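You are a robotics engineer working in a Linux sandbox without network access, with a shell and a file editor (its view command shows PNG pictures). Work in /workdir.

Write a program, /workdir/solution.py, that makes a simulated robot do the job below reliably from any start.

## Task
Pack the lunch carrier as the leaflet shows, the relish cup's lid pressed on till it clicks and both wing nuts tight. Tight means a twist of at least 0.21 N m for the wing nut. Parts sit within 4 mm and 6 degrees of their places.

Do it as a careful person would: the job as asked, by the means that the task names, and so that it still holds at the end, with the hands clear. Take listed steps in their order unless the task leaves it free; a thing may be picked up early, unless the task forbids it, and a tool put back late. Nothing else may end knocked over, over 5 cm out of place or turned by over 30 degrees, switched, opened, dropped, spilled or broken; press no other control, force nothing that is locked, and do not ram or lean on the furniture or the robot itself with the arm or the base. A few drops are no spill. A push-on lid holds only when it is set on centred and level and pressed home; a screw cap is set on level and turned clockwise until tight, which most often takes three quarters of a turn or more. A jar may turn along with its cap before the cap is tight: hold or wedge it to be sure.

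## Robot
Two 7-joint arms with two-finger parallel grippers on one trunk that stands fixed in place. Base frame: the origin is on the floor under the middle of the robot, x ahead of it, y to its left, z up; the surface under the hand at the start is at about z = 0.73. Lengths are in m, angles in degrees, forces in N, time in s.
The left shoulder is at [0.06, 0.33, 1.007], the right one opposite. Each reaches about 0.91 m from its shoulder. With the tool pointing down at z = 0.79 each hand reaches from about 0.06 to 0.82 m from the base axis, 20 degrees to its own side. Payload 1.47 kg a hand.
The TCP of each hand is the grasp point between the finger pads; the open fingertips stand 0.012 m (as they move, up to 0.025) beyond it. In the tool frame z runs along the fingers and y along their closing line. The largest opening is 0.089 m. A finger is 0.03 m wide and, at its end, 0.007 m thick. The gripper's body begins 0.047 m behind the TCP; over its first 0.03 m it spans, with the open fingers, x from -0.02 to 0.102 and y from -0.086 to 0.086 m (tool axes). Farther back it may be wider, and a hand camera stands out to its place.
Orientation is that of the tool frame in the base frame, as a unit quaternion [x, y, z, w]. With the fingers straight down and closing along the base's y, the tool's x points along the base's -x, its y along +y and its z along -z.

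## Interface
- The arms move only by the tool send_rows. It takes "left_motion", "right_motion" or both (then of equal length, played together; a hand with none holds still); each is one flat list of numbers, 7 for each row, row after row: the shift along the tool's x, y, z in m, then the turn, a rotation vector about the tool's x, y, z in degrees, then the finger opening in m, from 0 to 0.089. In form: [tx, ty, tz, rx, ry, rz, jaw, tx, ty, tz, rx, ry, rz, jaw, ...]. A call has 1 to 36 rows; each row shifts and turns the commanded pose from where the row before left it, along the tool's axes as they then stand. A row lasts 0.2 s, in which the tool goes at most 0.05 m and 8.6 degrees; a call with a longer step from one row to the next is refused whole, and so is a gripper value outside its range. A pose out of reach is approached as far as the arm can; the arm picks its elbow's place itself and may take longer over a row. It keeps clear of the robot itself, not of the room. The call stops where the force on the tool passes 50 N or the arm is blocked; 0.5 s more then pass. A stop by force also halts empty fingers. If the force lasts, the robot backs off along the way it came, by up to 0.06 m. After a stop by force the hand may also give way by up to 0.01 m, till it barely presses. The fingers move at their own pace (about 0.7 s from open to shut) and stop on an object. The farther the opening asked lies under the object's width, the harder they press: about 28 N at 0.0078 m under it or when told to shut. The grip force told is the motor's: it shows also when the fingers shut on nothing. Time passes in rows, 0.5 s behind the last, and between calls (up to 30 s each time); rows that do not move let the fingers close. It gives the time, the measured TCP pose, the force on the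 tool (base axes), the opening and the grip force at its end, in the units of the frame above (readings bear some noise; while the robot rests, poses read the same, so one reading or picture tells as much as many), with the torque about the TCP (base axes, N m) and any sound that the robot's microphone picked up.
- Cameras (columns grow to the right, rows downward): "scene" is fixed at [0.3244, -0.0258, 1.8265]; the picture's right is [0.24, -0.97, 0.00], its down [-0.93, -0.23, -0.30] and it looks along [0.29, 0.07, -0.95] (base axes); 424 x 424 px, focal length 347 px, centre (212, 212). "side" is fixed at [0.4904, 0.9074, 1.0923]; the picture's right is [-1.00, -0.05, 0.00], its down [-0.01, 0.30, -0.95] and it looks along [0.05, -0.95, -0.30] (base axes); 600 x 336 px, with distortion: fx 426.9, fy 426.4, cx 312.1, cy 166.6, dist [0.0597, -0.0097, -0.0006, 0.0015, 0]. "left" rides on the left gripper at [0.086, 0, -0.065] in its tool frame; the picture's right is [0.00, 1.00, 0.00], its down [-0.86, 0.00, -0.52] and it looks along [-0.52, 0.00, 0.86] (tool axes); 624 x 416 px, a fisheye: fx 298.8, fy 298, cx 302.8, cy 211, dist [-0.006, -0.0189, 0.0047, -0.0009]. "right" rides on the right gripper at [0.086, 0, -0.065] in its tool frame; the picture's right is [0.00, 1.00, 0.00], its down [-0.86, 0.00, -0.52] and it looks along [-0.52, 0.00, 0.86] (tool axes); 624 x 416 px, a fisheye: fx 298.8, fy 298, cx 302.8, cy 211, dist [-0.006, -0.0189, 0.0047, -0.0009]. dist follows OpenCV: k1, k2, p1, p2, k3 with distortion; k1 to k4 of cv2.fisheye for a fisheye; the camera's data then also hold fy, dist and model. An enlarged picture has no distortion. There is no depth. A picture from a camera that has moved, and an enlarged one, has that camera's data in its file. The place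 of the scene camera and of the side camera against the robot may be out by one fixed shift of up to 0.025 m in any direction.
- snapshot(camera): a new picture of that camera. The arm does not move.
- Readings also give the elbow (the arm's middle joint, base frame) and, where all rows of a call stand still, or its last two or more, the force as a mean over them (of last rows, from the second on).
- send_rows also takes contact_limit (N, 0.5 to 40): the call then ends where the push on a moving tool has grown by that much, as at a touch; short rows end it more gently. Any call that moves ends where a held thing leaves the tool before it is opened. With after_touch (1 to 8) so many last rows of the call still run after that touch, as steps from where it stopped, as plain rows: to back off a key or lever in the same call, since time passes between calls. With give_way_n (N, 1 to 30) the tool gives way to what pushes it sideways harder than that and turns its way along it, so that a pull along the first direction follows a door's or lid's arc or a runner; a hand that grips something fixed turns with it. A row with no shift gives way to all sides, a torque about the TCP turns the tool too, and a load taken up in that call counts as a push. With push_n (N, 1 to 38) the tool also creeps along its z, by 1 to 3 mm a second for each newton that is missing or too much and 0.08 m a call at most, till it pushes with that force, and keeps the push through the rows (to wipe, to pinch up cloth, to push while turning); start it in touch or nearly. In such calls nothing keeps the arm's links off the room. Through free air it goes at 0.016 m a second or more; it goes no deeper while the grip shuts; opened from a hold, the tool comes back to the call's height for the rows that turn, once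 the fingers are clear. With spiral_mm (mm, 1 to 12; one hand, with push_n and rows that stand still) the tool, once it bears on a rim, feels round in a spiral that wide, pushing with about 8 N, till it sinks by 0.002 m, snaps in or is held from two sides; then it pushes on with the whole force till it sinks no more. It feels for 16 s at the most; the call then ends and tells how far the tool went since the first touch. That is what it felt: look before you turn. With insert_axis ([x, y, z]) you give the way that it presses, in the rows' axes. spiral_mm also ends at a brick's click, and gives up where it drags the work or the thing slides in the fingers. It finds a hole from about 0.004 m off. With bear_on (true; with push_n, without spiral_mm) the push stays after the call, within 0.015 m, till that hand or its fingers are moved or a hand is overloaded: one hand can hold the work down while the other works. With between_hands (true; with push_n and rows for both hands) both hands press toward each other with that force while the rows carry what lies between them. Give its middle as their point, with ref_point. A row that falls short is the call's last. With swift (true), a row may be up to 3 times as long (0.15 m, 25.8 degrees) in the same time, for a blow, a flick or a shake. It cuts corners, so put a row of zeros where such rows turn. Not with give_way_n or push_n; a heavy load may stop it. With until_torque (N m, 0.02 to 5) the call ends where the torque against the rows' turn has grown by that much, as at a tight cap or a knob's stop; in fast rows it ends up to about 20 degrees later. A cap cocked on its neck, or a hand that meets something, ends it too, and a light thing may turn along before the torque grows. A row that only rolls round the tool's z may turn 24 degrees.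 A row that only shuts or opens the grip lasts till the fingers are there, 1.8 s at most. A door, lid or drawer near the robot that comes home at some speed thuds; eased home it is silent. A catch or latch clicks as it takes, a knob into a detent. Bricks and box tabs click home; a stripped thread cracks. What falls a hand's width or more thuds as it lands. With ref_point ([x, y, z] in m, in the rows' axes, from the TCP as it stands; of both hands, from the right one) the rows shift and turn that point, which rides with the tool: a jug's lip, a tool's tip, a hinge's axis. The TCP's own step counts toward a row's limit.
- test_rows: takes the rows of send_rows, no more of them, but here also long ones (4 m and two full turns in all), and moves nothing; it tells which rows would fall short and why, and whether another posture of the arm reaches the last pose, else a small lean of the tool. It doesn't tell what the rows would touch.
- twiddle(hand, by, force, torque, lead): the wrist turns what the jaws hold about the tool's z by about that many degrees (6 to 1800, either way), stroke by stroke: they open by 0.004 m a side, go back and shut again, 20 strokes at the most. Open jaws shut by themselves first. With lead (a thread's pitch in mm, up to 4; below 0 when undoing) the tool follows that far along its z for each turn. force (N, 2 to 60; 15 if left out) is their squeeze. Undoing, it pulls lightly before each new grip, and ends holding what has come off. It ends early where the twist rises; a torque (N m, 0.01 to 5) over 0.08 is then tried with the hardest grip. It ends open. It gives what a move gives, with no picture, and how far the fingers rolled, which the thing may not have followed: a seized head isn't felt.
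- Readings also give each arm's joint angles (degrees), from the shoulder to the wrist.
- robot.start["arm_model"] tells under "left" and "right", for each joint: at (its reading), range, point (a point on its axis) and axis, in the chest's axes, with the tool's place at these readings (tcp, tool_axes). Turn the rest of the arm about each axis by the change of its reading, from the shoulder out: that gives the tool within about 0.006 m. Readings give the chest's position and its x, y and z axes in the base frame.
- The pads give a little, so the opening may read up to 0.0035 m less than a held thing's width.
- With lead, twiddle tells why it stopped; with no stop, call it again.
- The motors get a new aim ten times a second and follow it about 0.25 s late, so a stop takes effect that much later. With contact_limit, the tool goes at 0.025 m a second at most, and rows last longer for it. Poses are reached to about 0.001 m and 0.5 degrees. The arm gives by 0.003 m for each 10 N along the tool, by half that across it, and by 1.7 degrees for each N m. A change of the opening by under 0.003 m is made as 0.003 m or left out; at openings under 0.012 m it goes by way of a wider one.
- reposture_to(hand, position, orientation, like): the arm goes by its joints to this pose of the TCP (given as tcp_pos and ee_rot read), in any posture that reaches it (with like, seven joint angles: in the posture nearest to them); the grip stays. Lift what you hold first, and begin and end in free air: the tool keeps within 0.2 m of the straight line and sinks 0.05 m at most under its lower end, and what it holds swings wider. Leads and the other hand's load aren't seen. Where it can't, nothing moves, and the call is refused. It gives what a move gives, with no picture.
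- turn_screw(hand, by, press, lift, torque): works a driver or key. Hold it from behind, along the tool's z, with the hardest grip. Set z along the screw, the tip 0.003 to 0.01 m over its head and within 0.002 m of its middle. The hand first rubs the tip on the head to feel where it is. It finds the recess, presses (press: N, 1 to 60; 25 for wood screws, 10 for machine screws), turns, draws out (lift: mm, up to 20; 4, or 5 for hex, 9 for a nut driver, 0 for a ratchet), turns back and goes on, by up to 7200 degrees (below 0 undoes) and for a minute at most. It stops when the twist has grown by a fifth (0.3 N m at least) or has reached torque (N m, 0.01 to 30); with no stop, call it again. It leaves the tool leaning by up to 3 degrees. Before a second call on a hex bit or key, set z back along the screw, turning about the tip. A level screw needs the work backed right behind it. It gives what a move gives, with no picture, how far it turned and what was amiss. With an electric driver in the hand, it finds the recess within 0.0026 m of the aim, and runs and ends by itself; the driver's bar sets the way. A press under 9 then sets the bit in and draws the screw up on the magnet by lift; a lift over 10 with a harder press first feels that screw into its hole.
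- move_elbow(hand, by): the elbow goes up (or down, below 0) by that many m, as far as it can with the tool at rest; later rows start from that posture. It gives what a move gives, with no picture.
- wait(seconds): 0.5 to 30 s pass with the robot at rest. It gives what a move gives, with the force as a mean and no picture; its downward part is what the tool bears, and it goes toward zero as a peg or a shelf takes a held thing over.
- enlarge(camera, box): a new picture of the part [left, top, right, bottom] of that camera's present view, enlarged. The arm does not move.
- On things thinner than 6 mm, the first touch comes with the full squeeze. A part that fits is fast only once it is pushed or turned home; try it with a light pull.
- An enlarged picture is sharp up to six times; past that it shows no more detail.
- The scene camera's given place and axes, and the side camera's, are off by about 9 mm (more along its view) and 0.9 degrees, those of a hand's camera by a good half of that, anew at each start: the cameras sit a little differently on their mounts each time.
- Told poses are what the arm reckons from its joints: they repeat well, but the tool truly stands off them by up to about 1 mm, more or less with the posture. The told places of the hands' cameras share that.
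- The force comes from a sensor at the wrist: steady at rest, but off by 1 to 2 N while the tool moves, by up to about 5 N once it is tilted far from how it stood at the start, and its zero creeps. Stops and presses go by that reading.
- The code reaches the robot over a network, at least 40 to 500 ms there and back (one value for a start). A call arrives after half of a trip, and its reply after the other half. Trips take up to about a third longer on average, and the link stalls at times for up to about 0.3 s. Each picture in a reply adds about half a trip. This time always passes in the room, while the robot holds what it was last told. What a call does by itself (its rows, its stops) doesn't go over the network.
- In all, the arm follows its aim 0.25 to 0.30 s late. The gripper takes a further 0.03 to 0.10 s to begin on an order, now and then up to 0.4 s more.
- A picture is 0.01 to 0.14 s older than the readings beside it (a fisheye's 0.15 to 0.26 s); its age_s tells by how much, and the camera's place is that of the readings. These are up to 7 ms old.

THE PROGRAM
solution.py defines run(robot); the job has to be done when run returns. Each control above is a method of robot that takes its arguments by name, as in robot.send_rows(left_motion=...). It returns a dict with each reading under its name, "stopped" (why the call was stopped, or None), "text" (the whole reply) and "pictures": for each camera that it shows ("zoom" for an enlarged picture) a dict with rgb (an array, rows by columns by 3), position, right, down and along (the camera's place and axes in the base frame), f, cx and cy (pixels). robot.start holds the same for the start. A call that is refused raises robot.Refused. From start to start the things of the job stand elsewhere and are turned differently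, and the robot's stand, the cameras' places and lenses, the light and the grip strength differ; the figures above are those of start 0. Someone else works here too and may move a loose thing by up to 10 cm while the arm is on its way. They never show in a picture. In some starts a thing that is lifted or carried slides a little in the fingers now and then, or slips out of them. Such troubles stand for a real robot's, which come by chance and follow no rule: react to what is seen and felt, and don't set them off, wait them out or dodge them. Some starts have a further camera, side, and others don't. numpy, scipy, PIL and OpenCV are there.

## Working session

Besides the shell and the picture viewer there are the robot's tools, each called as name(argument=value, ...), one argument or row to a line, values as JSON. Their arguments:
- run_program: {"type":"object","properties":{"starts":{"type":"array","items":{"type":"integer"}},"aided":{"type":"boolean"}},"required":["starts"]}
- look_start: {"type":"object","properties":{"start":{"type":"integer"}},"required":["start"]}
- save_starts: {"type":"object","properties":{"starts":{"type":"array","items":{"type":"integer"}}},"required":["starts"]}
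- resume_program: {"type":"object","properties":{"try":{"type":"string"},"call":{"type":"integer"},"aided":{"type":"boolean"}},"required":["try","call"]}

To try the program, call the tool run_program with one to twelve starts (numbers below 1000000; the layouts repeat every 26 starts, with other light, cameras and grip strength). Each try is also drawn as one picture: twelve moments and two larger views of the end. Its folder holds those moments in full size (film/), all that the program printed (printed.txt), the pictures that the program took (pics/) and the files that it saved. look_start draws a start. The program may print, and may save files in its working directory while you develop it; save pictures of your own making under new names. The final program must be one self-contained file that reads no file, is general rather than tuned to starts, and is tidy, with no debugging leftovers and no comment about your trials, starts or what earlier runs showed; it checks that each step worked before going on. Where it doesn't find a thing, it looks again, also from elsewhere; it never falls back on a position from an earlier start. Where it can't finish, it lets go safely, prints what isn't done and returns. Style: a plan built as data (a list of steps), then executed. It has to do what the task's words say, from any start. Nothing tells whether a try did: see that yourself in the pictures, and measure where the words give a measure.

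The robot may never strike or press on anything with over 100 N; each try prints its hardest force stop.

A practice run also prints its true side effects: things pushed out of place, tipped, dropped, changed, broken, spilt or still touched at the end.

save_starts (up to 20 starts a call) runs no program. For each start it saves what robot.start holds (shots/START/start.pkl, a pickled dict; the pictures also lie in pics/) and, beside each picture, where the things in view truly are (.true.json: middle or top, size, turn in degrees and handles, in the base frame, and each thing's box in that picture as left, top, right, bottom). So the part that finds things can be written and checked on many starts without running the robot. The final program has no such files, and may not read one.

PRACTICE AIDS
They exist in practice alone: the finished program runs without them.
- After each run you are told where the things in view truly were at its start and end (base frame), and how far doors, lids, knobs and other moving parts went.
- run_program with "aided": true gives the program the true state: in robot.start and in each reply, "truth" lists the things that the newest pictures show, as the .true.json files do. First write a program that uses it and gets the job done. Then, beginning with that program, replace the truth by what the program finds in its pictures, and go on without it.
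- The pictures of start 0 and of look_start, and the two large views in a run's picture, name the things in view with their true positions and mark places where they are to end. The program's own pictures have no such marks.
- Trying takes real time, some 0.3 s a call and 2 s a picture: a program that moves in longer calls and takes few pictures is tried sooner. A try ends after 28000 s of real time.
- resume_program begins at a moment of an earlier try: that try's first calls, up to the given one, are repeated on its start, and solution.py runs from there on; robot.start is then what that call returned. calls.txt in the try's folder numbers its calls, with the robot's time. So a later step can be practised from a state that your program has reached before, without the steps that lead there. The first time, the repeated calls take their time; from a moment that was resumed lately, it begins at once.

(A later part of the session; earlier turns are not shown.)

```bash
cd /workdir && cat src/50_job.py
```

```text
# ---------------------------------------------------------------- the job

LOOSE_PARTS = [FRAME, BLUE, YELLOW, GREEN, RED, HANDLE, PAN_LID, CUP, CUP_LID]
SWEEP = 0.115
SURVEY_SPOTS = [(0.62, 0.29), (0.62, 0.08), (0.62, 0.48), (0.52, 0.18), (0.52, 0.40), (0.68, 0.20)]


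class Job:
    """places holds the pose of each part that is known; packed lists the parts that ride on the frame."""

    def __init__(self, robot):
        self.robot = robot
        self.hands = [Hand(robot, "left"), Hand(robot, "right")]
        self.places = {}
        self.packed = []
        self.busy = None

    # Moving about.

    @property
    def ceiling(self):
        return TABLE_Z + (0.255 if HANDLE in self.packed else 0.222)

    def travel(self, hand, goal):
        if self.busy not in (None, hand):
            self.park(self.busy)
        self.busy = hand
        hand.go(hand.raised(hand.pose, self.ceiling), hand.raised(goal, self.ceiling))
        hand.lift_elbow()
        hand.go(goal)

    def park(self, hand):
        self.busy = hand
        self.travel(hand, hand.posed(np.array([0.42, 0.48 * hand.outward, 1.03]), -Z, 0))
        self.busy = None

    def obstacles(self, without=()):
        return np.vstack([np.zeros((0, 3))] + [carry(T, part.skin) for part, T in self.places.items()
                                               if part not in without])

    def cramp(self, T, opening, obstacles):
        """How tight a fit it is for the hand to come down to T."""
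        near = obstacles[np.linalg.norm(obstacles[:, :2] - T[:2, 3], axis=1) < 0.2]
        points = carry(inv(T), np.vstack([near - h * Z for h in (0, 0.015, 0.04, 0.08)] + [[(9, 9, 9)]]))
        points = points[points[:, 2] < max(0.05, points[:, 2].min() + MM)]
        skin = carry(T, HAND_SKIN)
        room = min([s.distance(points).min() for s in finger_solids(opening) + BODY_SOLIDS + CAMERA_SOLIDS]
                   + [skin[:, 2].min() - BOARD_Z - 0.005])
        overreach = max(0, skin[:, 0].max() - max(0.8, T[0, 3] + 0.04)) / 0.015
        return np.inf if room < 2 * MM else max(0, 1 - room / 0.02) ** 2 * 4 + overreach

    def easiest(self, hand, poses, opening, obstacles, rise, least=np.inf):
        """Of some tool poses, each to be reached from that much higher, the easiest: (effort, its index)."""
        strains, best = [max(hand.strain(T), hand.strain(shifted(T, rise * Z))) for T in poses], None
        for k in np.argsort(strains):
            if strains[k] < least and (effort := strains[k] + self.cramp(poses[k], opening, obstacles)) < least:
                least, best = effort, k
        return (np.inf, None) if best is None else (least, best)

    def choose(self, part, grips, goals, rise):
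        """The hand and the grip that take the part from its place to one of the goals with least effort."""
        obstacles, at = self.obstacles(without=[part]), self.places[part]
        options = [(g.cost + hand.strain(at @ g.at), hand, g) for g in grips(at) for hand in self.hands]
        least, choice = np.inf, None
        for cost, hand, g in sorted(options, key=lambda option: option[0]):
            if cost < least:
                cost = g.cost + self.easiest(hand, [at @ g.at], g.opening, obstacles, 0.03, least - g.cost)[0]
            if cost < least:
                cost += self.easiest(hand, [goal @ g.at for goal in goals], g.opening, obstacles, rise, least - cost)[0]
            if cost < least:
                least, choice = cost, (hand, g)
        if choice is None:
            raise Trouble(f"there is no free way to take the {part.name}")
        return choice

    # Looking.

    def calibrate(self):
        for hand in self.hands:
            for y in (0.32, 0.2, 0.42, 0.26):
                hand.jaw = 0.05
                self.travel(hand, hand.posed(np.array([0.52, y * hand.outward, 1.0]), -Z, 0))
                hand.mount, quality = find_mount([hand.zoom([180, 190, 430, 416])])
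                if quality > 0.8:
                    break
            else:
                raise Trouble(f"the {hand.side} camera does not show its fingers clearly")
            self.survey(hand, SURVEY_SPOTS[0])

    def survey(self, hand, spot_):
        hand.jaw = WIDE_OPEN
        self.travel(hand, pose((spot_[0], 0.03 + spot_[1] * hand.outward, 1.0), rot(Y, -20) @ rot(X, 180)))
        self.take_stock(hand.wide())

    def take_stock(self, view):
        for part in LOOSE_PARTS:
            if part not in self.places:
                score, T = spot(part, view, TABLE_Z if part is FRAME else BOARD_Z)
                if score > (0.45 if part is FRAME else 0.6) and abs(T[1, 3] - view.eye[1]) < 0.36 and all(
                        np.linalg.norm((T - other)[:2, 3]) > 0.04 for other in self.places.values()):
                    self.places[part] = T

    def locate(self, part):
        for spot_ in SURVEY_SPOTS:
            for hand in self.hands:
                if part not in self.places:
                    self.survey(hand, spot_)
        if part not in self.places:
            raise Trouble(f"the {part.name} is nowhere to be seen")
        return self.places[part]

    def look(self, hand, points, margin=0.006):
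        view = hand.look(points, margin)
        view.screens += [(part, self.places[part]) for part in self.packed]
        return view

    def sight(self, hand, part, reach):
        """Measures a part from close by; reach (mm) is how far off it may be."""
        guess = self.places[part]
        score, T = near_fit(part, guess, self.look(hand, carry(guess, part.skin), reach * MM), reach)
        if score < 0.55:
            raise Trouble(f"the {part.name} is no longer where it was")
        self.places[part] = T
        return T

    def check_hold(self, hand):
        view = hand.look(carry(hand.pose @ hand.hold, hand.load.skin))
        score, T = near_fit(hand.load, view.tool @ hand.hold, view, 3)
        if score < 0.5:
            raise Trouble(f"the {hand.load.name} is not in the fingers as it was")
        hand.hold = inv(view.tool) @ T

    def vantage(self, hand, point, like):
        """A pose above everything, turned much as like is, from which the camera looks steeply down on a point."""
        options, around = [], point + 0.01 * grid(SIDES, SIDES, (-1, 0))
        for yaw, ahead, aside in grid((0, -30, 30, -60, 60, -100, 100, -140, 140, 180), (0.062, 0.1), (0, -0.045, 0.045)):
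            T = pose(like[:3, 3], rot(Z, yaw) @ like[:3, :3])
            T = hand.raised(shifted(T, flat(point - carry(T, (ahead, aside, 0)))), self.ceiling)
            if hand.sees(T, around).all():
                slant = np.linalg.norm(unit(hand.lens(T).eye - point)[:2])
                options.append((hand.strain(T) / 3 + 2 * slant + abs(yaw) / 90, len(options), T))
        if not options or not np.isfinite(min(options)[0]):
            raise Trouble(f"the {hand.side} hand finds no place to look from")
        return min(options)[2]

    def sight_rod(self, hand, side, reach):
        tip = rod_tip(self.places[FRAME], side)
        view = self.look(hand, carry(tip, [(0, 0, 0), (0, 0, -0.02)]), (reach + 6) * MM)
        score, T = near_fit(ROD, tip, view, reach)
        if score < 0.45:
            raise Trouble("a rod is not where it was")
        return side, view.eye, T[:3, 3]

    def move_carrier(self, frame):
        by = frame @ inv(self.places[FRAME])
        for part in [FRAME] + self.packed:
            self.places[part] = by @ self.places[part]

    def fit_frame(self, sightings):
        frame, miss = frame_from(self.places[FRAME], sightings)
        if miss > 0.8 * MM:
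            raise Trouble("the rods do not stand where they should")
        self.move_carrier(frame)

    def find_rods(self, hand, over):
        """Measures the frame by its rod tips, with the hand turned much as at the pose over."""
        sightings = []
        for side in sorted(SIDES, key=lambda s: carry(inv(over), rod_tip(self.places[FRAME], s)[:3, 3])[0]):
            self.travel(hand, self.vantage(hand, rod_tip(self.places[FRAME], side)[:3, 3], over))
            sightings.append(self.sight_rod(hand, side, 7))
        self.fit_frame(sightings)
        return side

    # Handling.

    def fetch(self, part, grips, goals, rise):
        """Takes up a part so that it can go to one of the goals; gives the hand and the index of that goal."""
        self.locate(part)
        hand, g = self.choose(part, grips, goals, rise)
        hand.jaw = g.opening
        self.travel(hand, hand.drawn_in(shifted(self.places[part] @ g.at, 0.09 * Z)))
        hand.go(shifted(self.sight(hand, part, 12) @ g.at, 0.03 * Z))
        at = self.sight(hand, part, 3)
        hand.go(shifted(at @ g.at, 0.03 * Z))
        if not hand.feel(at @ g.at, 5, stride=4 * MM):
            raise Trouble(f"the fingers met something on their way round the {part.name}")
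        hand.set_jaw(g.shut)
        hand.load, hand.hold, hand.grip = part, inv(hand.pose) @ self.places.pop(part), g
        hand.go(shifted(hand.pose, 0.025 * Z), stride=8 * MM)
        self.check_hold(hand)
        return hand, self.easiest(hand, [goal @ inv(hand.hold) for goal in goals], g.opening, self.obstacles(), rise)[1]

    def let_go(self, hand):
        """Opens the fingers and draws them off the part."""
        part, self.places[hand.load] = hand.load, hand.pose @ hand.hold
        hand.set_jaw(hand.grip.opening)
        hand.load = None
        hand.go(hand.drawn_in(shifted(hand.pose, 0.04 * Z)), stride=0.012)
        return part

    def check_seat(self, hand, part, seat, sunk=0.0):
        self.sight(hand, part, 3)
        off = inv(seat) @ self.places[part]
        if np.linalg.norm(off[:2, 3]) > 3 * MM or not -3 * MM < off[2, 3] < 3 * MM + sunk or tilt_of(off) > 4:
            raise Trouble(f"the {part.name} does not sit as it should")
        self.packed.append(part)

    # The steps.

    def thread_on(self, part, grips, height):
        """Lowers a part over both rods till its foot is that high (mm) on the frame."""
        seats = [level(height * MM * Z, yaw) for yaw in (0, 180)]
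        entry = (ROD_TOP - height) * MM - part.marks[0, 2]

        def tool(rise):
            return shifted(self.places[FRAME] @ seats[k], rise * Z) @ inv(hand.hold)

        hand, k = self.fetch(part, grips, [self.locate(FRAME) @ seat for seat in seats], entry + 0.025)
        near = self.find_rods(hand, tool(entry))
        self.travel(hand, hand.raised(tool(entry), self.ceiling))
        self.check_hold(hand)
        if not hand.feel(tool(entry + 0.011), 5, stride=5 * MM):
            raise Trouble(f"the {part.name} met something over the rods")
        asked = hand.line_up(tool(entry + 0.005), 0.7 * MM)
        if not hand.feel(shifted(asked, -0.017 * Z), 3, stride=1 * MM):
            raise Trouble(f"the {part.name} does not go over the rods")
        self.sight_rod(hand, near, 2)
        hand.feel(shifted(asked, -(entry + 0.012) * Z), 5, stride=4 * MM)
        self.let_go(hand)
        self.check_seat(hand, part, self.places[FRAME] @ seats[k])

    def set_on(self, part, grips, support, height, sunk=0):
        """Sets a round part on the middle of another, with its foot that much (mm) higher than the other's."""
        def seat():
            return level(self.places[support][:3, 3] + height * MM * Z, 20 * k)

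        def tool(rise):
            return shifted(seat(), rise * Z) @ inv(hand.hold)

        goals = [level(self.places[support][:3, 3] + height * MM * Z, yaw) for yaw in range(0, 360, 20)]
        hand, k = self.fetch(part, grips, goals, 0.04)
        self.travel(hand, hand.drawn_in(tool(0.07)))
        self.sight(hand, support, 8)
        hand.go(tool(0.04), tool(0.025))
        self.check_hold(hand)
        self.sight(hand, support, 2)
        asked = hand.line_up(tool(0.012), 0.5 * MM)
        hand.feel(shifted(asked, -0.02 * Z), 3, stride=1 * MM)
        self.let_go(hand)
        self.check_seat(hand, part, seat(), sunk * MM)

    def pair_for(self, nut):
        """The hand that turns a nut, and the other hand with a pose in which it bears on the pan lid meanwhile."""
        axis, obstacles = self.places[nut][:3, 3], self.obstacles(without=[PAN_LID])
        tips = np.vstack([solid.skin() for solid in finger_solids(0)])
        options = []
        for turner, holder in itertools.permutations(self.hands):
            turning = turner.posed(axis + 0.036 * Z, -Z, 0)
            for around, back, lean, spin in grid((-115, -90, -65, 65, 90, 115), (-40, 0, 40), (45, 60), (0, 90, 180, 270)):
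                T = level(self.places[PAN_LID][:3, 3], yaw_of(self.places[FRAME]) + around) @ pose((0.04, 0, 0.008))
                T = T @ turn(Z, back) @ turn(Y, lean) @ DOWN @ turn(Z, spin)
                ends = tips @ T[:3, :3].T
                T = shifted(T, -ends[ends[:, 2] < ends[:, 2].min() + MM].mean(0))
                skin = carry(T, HAND_SKIN)
                room = np.maximum(np.linalg.norm(skin[:, :2] - axis[:2], axis=1) - SWEEP, axis[2] + 0.08 - skin[:, 2]).min()
                apart = np.linalg.norm(turner.bones(turning)[:, None] - holder.bones(T), axis=2).min()
                if room > 0.015 and apart > 0.14:
                    cost = turner.strain(turning) + max(0, 1 - room / 0.05) + max(0, 0.25 - apart) / 0.05
                    options.append((cost + holder.strain(T), cost, turner, holder, T))
        least, choice = np.inf, None
        for bound, cost, turner, holder, T in sorted(options, key=lambda option: option[0]):
            if bound < least and (cost := cost + self.easiest(holder, [T], 0, obstacles, 0.03)[0]) < least:
                least, choice = cost, (turner, holder, T)
        if choice is None:
            raise Trouble(f"the hands find no room to turn the {nut.name} and hold the carrier")
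        return choice
```

```bash
cd /workdir && cat dev/hooks.py dev/plan.py dev/lib.py dev/vs.py; cat dev/x6.py; cat dev/truths.py
```

```text
import pickle, time as _time
np.set_printoptions(suppress=True,precision=1,linewidth=220)
LOG=[]; CALLS=[]; LAST={'clock':0,'truth':[]}
def P6(T): return f"{T[:3,3]*1000} y{yaw_of(T):.1f} t{tilt_of(T):.1f}"
def V6(T): return untwist(T)*[1e3,1e3,1e3,57.3,57.3,57.3]
class Spy:
    def __init__(s,r): s.r=r; s.start=r.start; s.Refused=r.Refused; s.n=0
    def __getattr__(s,k):
        f=getattr(s.r,k)
        def g(**a):
            r=f(**a); s.n+=1; LAST['n']=s.n
            if 'clock' in r: LAST['clock']=r['clock']
            if k not in('enlarge','snapshot','test_rows'):
                side='left' if 'left_motion' in a or a.get('hand')=='left' else 'right' if 'right_motion' in a or a.get('hand')=='right' else LAST.get('side','left'); LAST['side']=side
                CALLS.append(f"{s.n} {r['clock']:.1f} {k} {side[0]} rows{len(a.get(side+'_motion',[]))//7} { {x:y for x,y in a.items() if 'motion' not in x} } "+' '.join(f"{x[0:3]}={r[side+'_'+x]}" for x in('tcp_pos','ee_rot','force','wrist_torque','opening','grasp_force','joint angles'))+f" {r['stopped'] or ''}")
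            if r.get('truth'): LAST['truth']=r['truth']
            snd=[l for l in r.get('text','').split('\n') if any(w in l.lower() for w in('sound','click','thud','heard','crack'))]
            if snd: say('SOUND',[x[:200] for x in snd],[k for k in r if 'sound' in k])
            if r.get('stopped'): say('stop:',r['stopped'][:110]) if 'as much as was asked' not in r['stopped'] else 0
            return r
        return g
def say(*a): print(f"[{LAST.get('n',0)} {LAST['clock']:.0f}s]",*a)
_view=Hand.view
def _v(self,picture):
    v=_view(self,picture); v.rec=dict(n=LAST.get('n',0),side=self.side,picture=picture,mount=self.mount,opening=v.opening,fits={},truth=LAST['truth'],hold=self.hold); LOG.append(v.rec); return v
Hand.view=_v
_match=match
def match(shape,T,views):
    q=_match(shape,T,views)
    for v in views:
        if hasattr(v,'rec') and q>=v.rec['fits'].get(shape.name,(-1,))[0]-(1 if len(views)>1 else 0): v.rec['fits'][shape.name]=(q,T,v.project(carry(T,seen_outline(shape,T,v)[:,:3])))
    return q
def dump():
    open('log.txt','w').write('\n'.join(CALLS))
    for r in LOG:
        im=r['picture']['rgb'].copy(); y=14
        for name,(q,T,px) in r['fits'].items():
            if q>.3:
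                for u,v in px: cv2.circle(im,(int(round(u)),int(round(v))),1,(0,255,255),-1)
            cv2.putText(im,f"{name} {q:.2f}",(3,y+14),0,.5,(255,255,0)); y+=14
        cv2.putText(im,f"#{r['n']} {r['side']}",(3,14),0,.5,(255,255,0))
        cv2.imwrite(f"v{r['n']:04d}.jpg",im[...,::-1])
        r['picture']=dict(r['picture'],rgb=cv2.imencode('.jpg',r['picture']['rgb'],[cv2.IMWRITE_JPEG_QUALITY,97,cv2.IMWRITE_JPEG_SAMPLING_FACTOR,cv2.IMWRITE_JPEG_SAMPLING_FACTOR_444])[1])
    pickle.dump(LOG,open('views.pkl','wb'))
def st(h,tag=''):
    say(tag,h.side[0],P6(h.pose),'lag',V6(inv(h.aim)@h.told)[:3],'F',h.read('force'),'M',np.array2string(h.read('wrist_torque'),precision=2),'jaw',round(float(h.read('opening'))*1000,1),h.read('grasp_force'))

def trace(cls,name,after):
    f=getattr(cls,name)
    def g(self,*a,**k):
        r=f(self,*a,**k); after(self,r,*a,**k); return r
    setattr(cls,name,g)
def tr(name):
    c=[t for t in LAST['truth'] if all(w in t['name'] for w in name.split())]
    return [(np.round(np.array(t['centre'])*1000,1).tolist(),t.get('yaw'),t.get('tilt')) for t in c]
trace(Job,'check_hold',lambda j,r,h: say('hold vs plan',V6(h.grip.at@h.hold),f"q{LOG[-1]['fits'].get(h.load.name,[0])[0]:.2f}",'jaw',round(float(h.read('opening'))*1000,1),h.read('grasp_force')))
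trace(Job,'choose',lambda j,r,part,*a: say('==',part.name,r[0].side,'grip',P6(r[1].at),'at',P6(j.places[part])))
trace(Job,'fit_frame',lambda j,r,S: say('frame',P6(j.places[FRAME]),'miss %.2f'%(frame_from(j.places[FRAME],S)[1]*1000)))
trace(Job,'sight',lambda j,r,h,part,reach: say('sight',part.name,P6(r),f"q{LOG[-1]['fits'].get(part.name,[0])[0]:.2f}"))
trace(Hand,'line_up',lambda h,r,goal,tol: say('lined',(h.pose-goal)[:3,3]*1000,'asked',(r-goal)[:3,3]*1000))
trace(Hand,'feel',lambda h,r,*a,**k: say('feel',r,'load' if h.load else 'tool',P6(h.pose@h.hold if h.load else h.pose),'F',h.read('force')))
import base64,zlib
def checkpoint(job,tag):
    names={p:p.name for p in LOOSE_PARTS+NUTS}
    d=dict(places={names[p]:T for p,T in job.places.items()},packed=[names[p] for p in job.packed],busy=job.busy and job.busy.side,
           hands=[{k:v for k,v in vars(h).items() if k in('state','bias','mount','jaw','aim','hold')}|dict(load=h.load and h.load.name,grip=getattr(h,'grip',None) and vars(h.grip)) for h in job.hands],
           start={k:v for k,v in job.robot.start.items() if k not in('pictures','truth')},
           pics={s:dict(job.robot.start['pictures'][s]) for s in('left','right')},n=LAST['n'])
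    for h in d['hands']: h['state']={k:v for k,v in h['state'].items() if k not in('pictures','truth')}
    for s in d['pics']: d['pics'][s]['rgb']=d['pics'][s]['rgb']*0
    open(f"ck_{LAST['n']}.txt",'w').write("CK='"+base64.b64encode(zlib.compress(pickle.dumps(d))).decode()+"'\n"); say('checkpoint',tag,LAST['n'])
def restore(robot):
    d=pickle.loads(zlib.decompress(base64.b64decode(CK))); parts={p.name:p for p in LOOSE_PARTS+NUTS}
    robot=Spy(robot); robot.start=dict(d['start'],pictures=d['pics']); robot.n=LAST['n']=d['n']; job=Job(robot)
    job.places={parts[n]:T for n,T in d['places'].items()}; job.packed=[parts[n] for n in d['packed']]
    for h,v in zip(job.hands,d['hands']):
        vars(h).update(v); h.load=parts.get(v['load']); h.grip=v['grip'] and Grip(**v['grip'])
        if h.side==d['busy']: job.busy=h
    return job
exec(open('/workdir/dev/lib.py').read()); exec(open('/workdir/dev/truths.py').read())
class R: pass
def info(h,T):
    L,f,_=h.arm(T[:3,3],T[:3,2]); a=T[:3,2]
    return f"{h.side[0]} L{L*1000:.0f} b{angle_between(f,a):.0f} sw{angle_between(np.cross(f,a),np.cross(f,-Z)):.0f} r{h.roll(T):.0f} lean{angle_between(a,-Z):.0f} az{np.degrees(np.arctan2(a[1],a[0])):.0f} camz{T[2,0]:.1f} s{h.strain(T):.1f}"
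def stacked(n):
    r=R(); r.start=pickle.load(open(f'/workdir/shots/{n}/start.pkl','rb')); job=Job(r)
    T=truth(n); f=[t for t in T if 'frame' in t['name']][0]; F=level((*f['centre'][:2],.73),f['yaw'])
    job.places={FRAME:F}|{p:F@pose(h*MM*Z) for p,h in ((BLUE,6),(YELLOW,44),(GREEN,82),(RED,120),(PAN_LID,156.5),(HANDLE,154))}
    for nut,t in zip(NUTS,[t for t in T if 'nut' in t['name']]): job.places[nut]=level(t['centre'],t['yaw'])@turn(X,t['tilt'])@pose((0,0,-.0095))
    return job,F
if __name__=='__main__':
  for n in range(26):
    job,F=stacked(n); t0=time.time(); free=list(SIDES)
    for nut in NUTS:
        goals=[level(rod_tip(F,s)[:3,3]-.0046*Z,y) for s in free for y in range(0,360,15)]
        try: h,g=job.choose(nut,wing_grips,goals,.025)
        except Trouble as e: print(n,e); job.places[nut]=goals[0]; free.pop(0); continue
        at=job.places.pop(nut); c,k=job.easiest(h,[G@g.at for G in goals],g.opening,job.obstacles(),.025)
        print(n,f"g{g.cost:.1f} pick",info(h,at@g.at),f"| put c{c:.1f}",info(h,goals[k]@g.at)); job.places[nut]=goals[k]; free.pop(k//24)
    t1=time.time()
    for nut in NUTS:
        try: a,b,T=job.pair_for(nut); print('     hold',info(b,T),f"cramp{job.cramp(T,0,job.obstacles([PAN_LID])):.1f}")
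        except Trouble as e: print(n,e)
    if n<2: print(round(t1-t0,1),round(time.time()-t1,1))
import glob,pickle,sys,time
from PIL import Image, ImageDraw
for f in sorted(glob.glob('/workdir/src/*.py')): exec(compile(open(f).read(),f,'exec'))
np.set_printoptions(suppress=True,linewidth=200,precision=2)
def draw(view,P,col=(0,255,255),im=None):
    if im is None: im=view.rgb.copy()
    for u,v in view.project(P[:,:3]):
        if abs(u)<1e4 and abs(v)<1e4: cv2.circle(im,(int(round(u)),int(round(v))),1,col,-1)
    return im
def sheet(ims,cols,sc=1,labels=None,out='/tmp/m.png'):
    ims=[Image.fromarray(i) for i in ims]
    if sc!=1: ims=[i.resize((int(i.width*sc),int(i.height*sc)),Image.LANCZOS) for i in ims]
    w=max(i.width for i in ims);h=max(i.height for i in ims)
    M=Image.new('RGB',(w*cols,h*((len(ims)+cols-1)//cols)))
    for k,im in enumerate(ims):
        if labels: ImageDraw.Draw(im).text((3,3),str(labels[k]),fill=(255,255,0))
        M.paste(im,((k%cols)*w,(k//cols)*h))
    M.save(out)
def load(run):
    out={}
    for r in pickle.load(open(f'/workdir/runs/{run}/views.pkl','rb')):
        p=dict(r['picture'],rgb=cv2.imdecode(r['picture']['rgb'],1)); v=View(p,r['mount'],r['opening']); v.rec=r; out[r['n']]=v
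    return out
def P6(T): return f"{(T[:3,3]*1000).round(2)} y{yaw_of(T):.2f} t{tilt_of(T):.1f}"
def V6(T): return untwist(T)*[1e3,1e3,1e3,57.3,57.3,57.3]
import sys,glob,subprocess
run=sys.argv[1]; lo,hi=int(sys.argv[2]),int(sys.argv[3]); cols=sys.argv[4] if len(sys.argv)>4 else '4'; sc=sys.argv[5] if len(sys.argv)>5 else '0.75'
fs=[f for f in sorted(glob.glob(f'/workdir/runs/{run}/v[0-9]*.jpg')) if lo<=int(f[-8:-4])<=hi]
print([f[-8:-4] for f in fs]); subprocess.run(['python','/workdir/dev/mont.py',cols,sc]+fs)


def run(robot):
    job=restore(robot); hand=job.hands[1]; nut=NUTS[0]
    try:
        hand.state=job.robot.wait(seconds=.5); hand.aim=hand.told; hand.jaw=.014
        N=level((.6016,-.061,.9195),133.6); job.places[nut]=N; N=job.sight(hand,nut,3); N=level(N[:3,3],yaw_of(N))
        T=min([N@grip((0,0,11.5),y,3.8).at for y in(0,180)],key=lambda T:gap(T,hand.pose)[1])
        A=hand.line_up(T,.5*MM); total=0
        for s in range(5):
            hand.set_jaw(0); y0=yaw_of(hand.pose)
            for a in range(15,181,15):
                hand.send([A@turn(Z,a-10),A@turn(Z,a-5),A@turn(Z,a)]); m=hand.read('wrist_torque')[2]; hand.rest(); M=hand.read('wrist_torque')
                say(total+a,round(wrap(y0-yaw_of(hand.pose)-a),1),m,M[2],hand.read('force'),float(hand.read('opening')))
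                if abs(M[2])>.42: break
            total+=180; B=hand.bias@hand.aim; hand.set_jaw(.014); say('open',hand.read('wrist_torque').tolist()); hand.go(shifted(B,.02*Z))
            job.places[nut]=N@turn(Z,-a); N=job.sight(hand,nut,6); say(tr('nut'))
            if abs(M[2])>.42: break
            hand.send([shifted(B,.02*Z)@turn(Z,-a) for a in range(20,181,20)]); A=shifted(A,-.3*MM*Z); hand.go(A)
        print(hand.state['text'])
    except Trouble as e: say('TROUBLE',e)
    finally: dump()
import json,glob
def truth(n):
    out={}
    for f in sorted(glob.glob(f'/workdir/shots/{n}/pics/*.true.json')):
        d=json.load(open(f)); d=d if isinstance(d,list) else d.get('things',d)
        for t in d: out[(t['name'],tuple(t['centre']))]=t
    return list(out.values())
```

```bash
cd /workdir && ls runs/020_start6 runs/016_start6; cat dev/x5.py; cat dev/x4.py; cat dev/x3.py
```

```text
runs/016_start6:
calls.txt
ck_402.txt
film
film.png
log.txt
pics
printed.txt
solution.py
v0367.jpg
v0371.jpg
v0377.jpg
v0381.jpg
v0385.jpg
v0389.jpg
v0397.jpg
v0402.jpg
v0406.jpg
v0407.jpg
v0411.jpg
v0412.jpg
views.pkl

runs/020_start6:
calls.txt
film
film.png
log.txt
pics
printed.txt
solution.py
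v0488.jpg
v0535.jpg
v0578.jpg
views.pkl


def run(robot):
    job=restore(robot); hand=job.hands[1]; nut=NUTS[0]
    try:
        side=1 if rod_tip(job.places[FRAME],1)[1,3]<0 else -1
        goals=[level(rod_tip(job.places[FRAME],side)[:3,3],y) for y in range(0,360,20)]
        k=job.best_goal(hand, hand.hold, .044, goals, job.obstacles(), .02)[1]
        job.find_rods(hand,goals[k]@inv(hand.hold))
        tool=lambda r: level(rod_tip(job.places[FRAME],side)[:3,3]+r*Z,20*k)@inv(hand.hold)
        job.travel(hand,tool(.02)); job.check_hold(hand)
        _,eye,p=job.sight_rod(hand,side,2); say('rod',p*1000,rod_tip(job.places[FRAME],side)[:3,3]*1000)
        asked=hand.line_up(tool(.004),.35*MM)
        for i in range(14):
            hand.send([shifted(hand.bias@hand.aim,-1*MM*Z)]); hand.rest(); say('down',(hand.pose-tool(0))[:3,3]*1000,hand.read('force'))
            if hand.read('force')[2]>3: break
        job.check_hold(hand); checkpoint(job,'on')
        job.let_go(hand); job.sight(hand,nut,3); say(tr('nut'),'rel',V6(inv(rod_tip(job.places[FRAME],side))@job.places[nut])); checkpoint(job,'left')
        N=job.places[nut]; N=level(N[:3,3],yaw_of(N))
        T=min([N@grip((0,0,10),y,3.8).at for y in(0,180)],key=hand.roll); say('roll',hand.roll(T))
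        hand.jaw=.02; hand.go(shifted(T,.02*Z)); hand.line_up(T,.5*MM)
        for s in range(14):
            hand.set_jaw(0); hand.rest(); A=hand.bias@hand.aim; st(hand,'shut')
            ok=hand.send([A@turn(Z,a) for a in range(15,181,15)],until_torque=.15); hand.rest(); st(hand,f'turned {ok}')
            hand.set_jaw(.014); B=hand.bias@hand.aim
            hand.go(shifted(B,.02*Z)); job.places[nut]=level(job.places[nut][:3,3],yaw_of(job.places[nut])+yaw_of(B)-yaw_of(A))
            try: job.sight(hand,nut,3)
            except Trouble as e: say(e)
            say(tr('nut')[-2:])
            if not ok: break
            hand.send([shifted(B,.02*Z)@turn(Z,-a) for a in range(20,181,20)]); hand.go(shifted(A,(job.places[nut][2,3]-N[2,3])*Z)); N=job.places[nut]
    except Trouble as e: say('TROUBLE',e)
    finally: dump()


def run(robot):
    job=restore(robot)
    try:
        job.thread_on(HANDLE,handle_grips(),152); say('truth',tr('handle')); checkpoint(job,'handle')
        hand=job.busy
        for y in (-0.29,-0.2):
            job.survey(hand,(0.62,-y)); say([ (b*1000).round() for b in brass_blobs(hand.wide(),6)])
    except Trouble as e: say('TROUBLE',e)
    finally: dump()


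def run(robot):
    robot=Spy(robot); job=Job(robot)
    try:
        job.calibrate()
        for k,pan in enumerate([BLUE,YELLOW,GREEN,RED]):
            job.thread_on(pan,wall_grips(),6+38*k); say('truth',tr(pan.name)); checkpoint(job,pan.name)
        job.set_on(CUP,round_grips(8,46,4,3),RED,8); say('truth',tr('relish cup')); checkpoint(job,'cup')
        job.set_on(CUP_LID,round_grips(3,53,4,3),CUP,17,6); say('truth',tr('relish cup')); checkpoint(job,'cuplid')
        hand=job.press_home(CUP_LID); st(hand,'touch')
        for i in range(14):
            hand.send([shifted(hand.bias@hand.aim,-1*MM*Z)]); hand.rest(); st(hand,'press')
        hand.go(shifted(hand.pose,.03*Z)); job.sight(hand,CUP_LID,4); say('truth',tr('relish cup')); checkpoint(job,'pressed')
        job.set_on(PAN_LID,round_grips(11,24.8,8,10),RED,37); say('truth',tr('pan lid')); checkpoint(job,'panlid')
        job.thread_on(HANDLE,handle_grips(),153); say('truth',tr('handle')); checkpoint(job,'handle')
        job.park(job.busy)
    except Trouble as e: say('TROUBLE',e)
    finally: dump()
```

View /workdir/runs/020_start6/film.png

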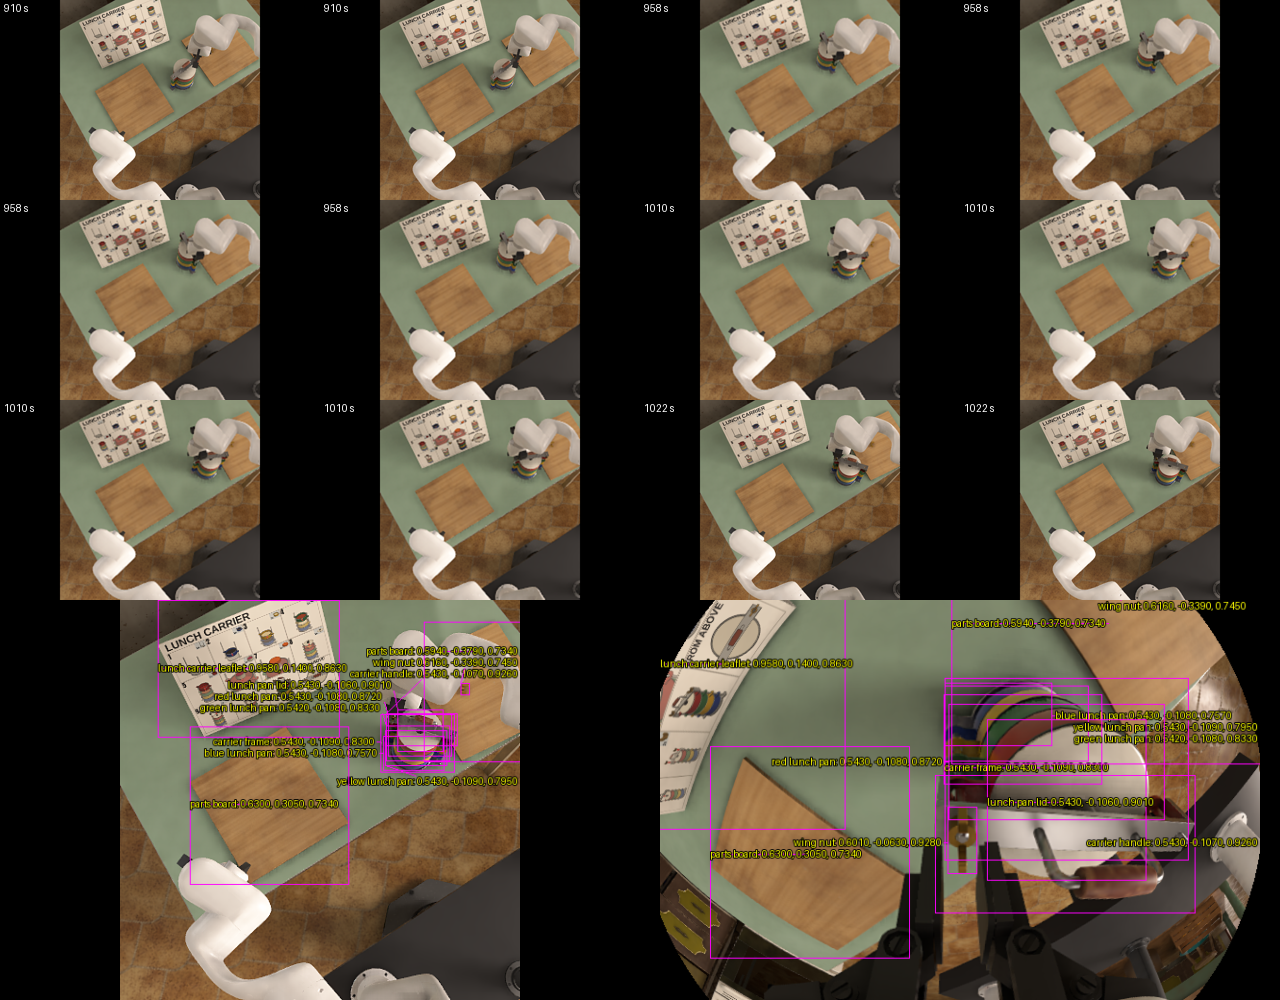

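```bash
cd /workdir && cat runs/020_start6/printed.txt | cut -c1-220 | head -80; cat runs/018_start6/printed.txt | cut -c1-200 | head -70
```

```text
[488 912s] sight first wing nut [602.  -61.2 919. ] y133.0 t0.4 q0.78
[491 917s] lined [0.2 0.3 0.3] asked [0. 0. 0.]
[495 922s] 15 -0.2 0.16 0.08 [ 0.2  0.4 -0.1] 0.0039
[498 926s] 30 -0.4 0.23 0.12 [-2.5  1.5  0.1] 0.0039
[502 930s] 45 -0.1 0.24 0.11 [-1.8  2.7 -0.1] 0.0039
[505 934s] 60 -0.4 0.2 0.12 [-0.7  3.4 -0.3] 0.0039
[507 936s] 75 -0.5 0.15 0.12 [-0.6  2.8 -0.3] 0.0039
[510 940s] 90 -0.2 0.26 0.12 [ 0.9  3.6 -0.2] 0.0039
[513 944s] 105 -0.3 0.22 0.11 [ 1.5  3.4 -0.3] 0.0039
[516 947s] 120 -0.5 0.18 0.1 [ 0.6  1.8 -0.2] 0.0039
[519 951s] 135 -0.4 0.2 0.11 [ 0.9  3.7 -0.3] 0.0039
[523 956s] 150 -0.3 0.26 0.11 [ 1.4  3.6 -0.3] 0.0039
[527 960s] 165 -0.1 0.26 0.13 [ 1.9  3.3 -0.2] 0.0039
[531 965s] 180 -0.4 0.24 0.12 [ 2.9  2.7 -0.3] 0.0039
[532 966s] open [-0.09, 0.06, 0.0]
[535 969s] sight first wing nut [603.  -60.5 918.8] y-46.7 t0.9 q0.81
[535 969s] [([640.0, -256.0, 745.0], -41.0, 90), ([602.0, -61.0, 929.0], 134.0, 0)]
[541 978s] 195 0.1 0.35 0.25 [ 3.6  2.  -0.4] 0.0044
[545 983s] 210 -0.3 0.43 0.28 [ 4.1  2.4 -0.5] 0.0044
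[547 985s] 225 -0.3 0.35 0.29 [ 4.3  2.2 -0.5] 0.0044
[550 989s] 240 -0.2 0.43 0.3 [ 4.5  2.5 -0.4] 0.0044
[554 994s] 255 0.1 0.43 0.22 [ 3.   0.1 -0.5] 0.0044
[558 998s] 270 -0.2 0.36 0.22 [ 3.1 -0.2 -0.5] 0.0044
[560 1001s] 285 -0.4 0.35 0.29 [ 3.8 -0.2 -0.5] 0.0044
[563 1005s] 300 0.0 0.37 0.23 [ 3.  -0.2 -0.6] 0.0044
[566 1008s] 315 0.3 0.35 0.23 [ 3.4 -1.8 -0.5] 0.0044
[568 1011s] 330 0.1 0.25 0.22 [ 2.7 -2.9 -0.2] 0.0044
[571 1014s] 345 0.3 0.31 0.21 [ 1.7 -3.   0.3] 0.0044
[574 1018s] 360 0.2 0.24 0.2 [ 0.5 -3.   0.2] 0.0039
[575 1020s] open [-0.09, 0.06, 0.01]
[578 1022s] TROUBLE the first wing nut is no longer where it was
[433 654s] frame [591.4  12.8 729.8] y97.2 t0.0 miss 0.10
[438 659s] hold vs plan [ 0.  -2.5  1.6 -0.2 -0.4  0.3] q0.79 jaw 32.0 17.4
[439 659s] rod [600.5 -60.7 929.8] [600.6 -60.6 929.8]
[449 673s] lined [-0.2 -0.1 -0.2] asked [0.  0.5 0.1]
[451 675s] down [-0.2 -0.2  2.8] [-0.1  0.2  0.1]
[453 677s] down [-0.4 -0.1  1.7] [0.  0.3 0. ]
[455 679s] down [-0.4 -0.1  1.6] [-0.1  0.3  0.1]
[457 681s] down [-0.3  0.   0.7] [-0.2  0.3  0.1]
[459 683s] down [-0.4 -0.1 -0.4] [-0.2  0.2  0. ]
[461 685s] down [-0.4 -0.2 -1.3] [-0.2  0.2  0.2]
[463 687s] down [-0.4 -0.1 -2.7] [-0.3  0.2  0.2]
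[466 691s] down [ 0.  -0.2 -4.3] [-0.6 -2.2 -2.3]
[468 694s] down [ 0.7 -0.1 -4.3] [-0.8 -2.7 -1.3]
[470 696s] down [ 0.6 -0.1 -4.4] [ 0.6 -2.2 -0.3]
[473 699s] down [ 0.7  0.  -4.4] [-1.1 -2.2  1.5]
[475 701s] down [ 0.7  0.  -4.4] [-0.4 -2.9  2.7]
[479 705s] down [ 0.7  0.1 -4.4] [-0.9 -3.2  4. ]
[480 705s] hold vs plan [ 0.1 -2.8  1.6 -0.7 -0.9 -0.5] q0.83 jaw 32.0 17.1
[480 705s] checkpoint on 480
[485 712s] sight first wing nut [601.4 -60.7 925. ] y159.8 t0.2 q0.81
[485 712s] [([648.0, -224.0, 745.0], -40.0, 90), ([600.0, -60.0, 935.0], -20.0, 0)] rel [-0.2 -0.8 -4.8 -0.2  0.  62.6]
[485 712s] checkpoint left 485
[485 712s] roll -133.30470575006413
[488 720s] lined [-0.3 -0.3 -0.2] asked [0. 0. 0.]
[490 722s] shut r [601.7 -61.  960.9] y159.5 t179.8 lag [-0.3 -0.2 -1.8] F [0.2 0.  2.8] M [-0.05  0.    0.02] jaw 3.9 23.3
[492 726s] turned True r [602.1 -61.  960.4] y-20.3 t179.8 lag [ 0.7  0.  -1.3] F [-0.7  0.1  3.6] M [-0.12 -0.03  0.03] jaw 3.9 24.0
[497 730s] sight first wing nut [601.3 -60.3 924.6] y-20.0 t0.3 q0.85
[497 730s] [([648.0, -224.0, 745.0], -40.0, 90), ([601.0, -60.0, 934.0], 160.0, 0)]
[501 737s] shut r [601.  -61.  958.8] y159.6 t179.8 lag [ 0.3 -0.4 -0.1] F [-0.5  2.7  0.3] M [-0.01  0.01  0.03] jaw 3.9 24.2
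[503 741s] turned True r [601.1 -60.9 958.3] y-20.3 t179.8 lag [-0.2  0.3  0.4] F [0.  0.2 0.3] M [-0.04  0.02 -0.02] jaw 3.9 23.8
[508 745s] sight first wing nut [601.3 -60.8 924.4] y160.0 t0.2 q0.85
[508 745s] [([648.0, -224.0, 745.0], -40.0, 90), ([600.0, -61.0, 934.0], -20.0, 0)]
[512 751s] shut r [601.1 -60.9 958.6] y159.8 t179.8 lag [ 0.2 -0.3 -0.1] F [0.1 0.7 1.2] M [-0.02  0.02  0.01] jaw 3.9 24.1
[514 756s] turned True r [600.9 -60.8 958.4] y-20.3 t180.0 lag [-0.4  0.3  0.1] F [-0.2  0.4  0.1] M [-0.06 -0.02  0.  ] jaw 3.9 23.9
[519 760s] sight first wing nut [601.5 -60.9 923.7] y-20.0 t0.3 q0.84
[519 760s] [([648.0, -224.0, 745.0], -40.0, 90), ([600.0, -61.0, 933.0], 160.0, 0)]
[523 767s] shut r [602.1 -60.8 958.3] y159.6 t179.7 lag [-0.7  0.1 -0.5] F [ 0.5 -0.6  1. ] M [-0.06  0.    0.  ] jaw 3.9 24.3
[526 772s] turned True r [601.1 -60.8 957.8] y-20.1 t179.8 lag [-0.2  0.2 -0. ] F [-0.5  0.9 -0.1] M [-0.05  0.02  0.02] jaw 3.9 24.1
[531 776s] sight first wing nut [601.7 -60.8 923.4] y160.2 t0.4 q0.84
[531 776s] [([648.0, -224.0, 745.0], -40.0, 90), ([601.0, -61.0, 933.0], -20.0, 0)]
[535 782s] shut r [601.4 -60.8 958. ] y159.4 t179.8 lag [-0.  -0.1 -0.6] F [0.7 0.8 2. ] M [-0.05 -0.01  0.01] jaw 3.9 23.9
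[537 787s] turned True r [601.5 -60.7 957.5] y-20.5 t179.9 lag [ 0.1  0.  -0.1] F [0.  0.5 0.1] M [-0.06 -0.01 -0.02] jaw 3.9 23.9
[541 790s] sight first wing nut [601.6 -61.1 922.8] y-20.2 t0.3 q0.85
[541 790s] [([648.0, -224.0, 745.0], -40.0, 90), ([601.0, -61.0, 932.0], 160.0, 0)]
[545 796s] shut r [601.1 -61.1 958.2] y159.5 t179.9 lag [ 0.2 -0.5 -1.3] F [ 0.  -0.2  2.3] M [-0.12 -0.01  0.01] jaw 3.9 24.4
[548 802s] turned True r [602.  -61.3 957.5] y-20.7 t179.9 lag [ 0.7  0.4 -0.6] F [ 2.1 -0.3  2.3] M [-0.16 -0.2   0.01] jaw 3.9 23.6
[553 806s] sight first wing nut [601.7 -60.9 922.3] y159.4 t0.4 q0.83
[553 806s] [([648.0, -224.0, 745.0], -40.0, 90), ([600.0, -61.0, 932.0], -21.0, 0)]
[557 813s] shut r [601.4 -60.6 957.4] y159.6 t179.8 lag [ 0.1  0.1 -1. ] F [0.6 1.  2.5] M [-0.05  0.01 -0.02] jaw 3.9 24.3
[559 817s] turned True r [601.6 -61.2 957. ] y-20.5 t179.8 lag [ 0.3  0.4 -0.6] F [1.9 0.2 2.6] M [-0.09  0.    0.02] jaw 3.9 23.6
[564 821s] sight first wing nut [601.4 -61.1 921.8] y-20.4 t0.4 q0.84
[564 821s] [([648.0, -224.0, 745.0], -40.0, 90), ([600.0, -61.0, 931.0], 159.0, 0)]
[568 828s] shut r [601.5 -61.1 956.8] y159.4 t179.7 lag [-0.2 -0.4 -0.9] F [0.4 0.6 2.4] M [-0.06  0.    0.  ] jaw 3.9 24.1
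[571 833s] turned True r [601.7 -61.1 956.4] y-20.6 t179.7 lag [ 0.4  0.3 -0.5] F [-0.4  0.2  2.5] M [-0.12 -0.15 -0.01] jaw 3.9 24.0
[575 836s] sight first wing nut [601.4 -61.  921.5] y159.6 t0.5 q0.85
[575 836s] [([648.0, -224.0, 745.0], -40.0, 90), ([600.0, -61.0, 931.0], -21.0, 0)]
[579 842s] shut r [601.3 -61.  956.4] y159.5 t179.9 lag [-0.  -0.3 -0.8] F [0.7 0.5 2.4] M [-0.07 -0.02 -0.01] jaw 3.9 23.8
[581 846s] turned True r [601.5 -60.9 955.9] y-20.2 t179.8 lag [ 0.2  0.1 -0.3] F [-0.1  0.8  0.1] M [-0.09 -0.07 -0.02] jaw 3.9 24.0
[585 850s] sight first wing nut [601.4 -61.  920.8] y-20.1 t0.5 q0.83
[585 850s] [([648.0, -224.0, 745.0], -40.0, 90), ([600.0, -61.0, 930.0], 160.0, 0)]
[589 856s] shut r [601.4 -61.  955.8] y159.5 t179.9 lag [-0.1 -0.3 -1. ] F [ 0.  -0.6  2.4] M [-0.07  0.    0.02] jaw 3.9 23.8
[591 860s] turned True r [601.3 -60.9 955.3] y-20.7 t179.8 lag [-0.   0.2 -0.5] F [-0.1  0.6  2.6] M [-0.05 -0.04  0.02] jaw 3.9 23.4
[596 864s] sight first wing nut [601.8 -60.9 920.3] y159.5 t0.3 q0.85
[596 864s] [([648.0, -224.0, 745.0], -40.0, 90), ([601.0, -61.0, 930.0], -21.0, 0)]
[600 871s] shut r [601.4 -60.8 954.9] y159.5 t179.8 lag [-0.1 -0.1 -0.6] F [0.7 1.  2.3] M [-0.03  0.    0.  ] jaw 3.9 24.2
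[603 876s] turned True r [601.6 -60.8 954.3] y-20.5 t179.9 lag [0.3 0.  0. ] F [ 0.7  0.7 -0.1] M [-0.06  0.08  0.  ] jaw 3.9 23.5
[607 880s] sight first wing nut [601.9 -61.  919.8] y-20.4 t0.2 q0.83
[607 880s] [([648.0, -224.0, 745.0], -40.0, 90), ([601.0, -61.0, 929.0], 159.0, 0)]
[611 886s] shut r [602.1 -61.  954.5] y159.4 t179.9 lag [-0.8 -0.  -0.7] F [ 0.3 -0.3  2.2] M [-0.12  0.02  0.01] jaw 3.9 23.6
[613 890s] turned True r [601.7 -60.9 954. ] y-20.2 t179.9 lag [ 0.4  0.  -0.2] F [ 0.4  0.9 -0.2] M [-0.08  0.02  0.  ] jaw 3.9 23.9
```

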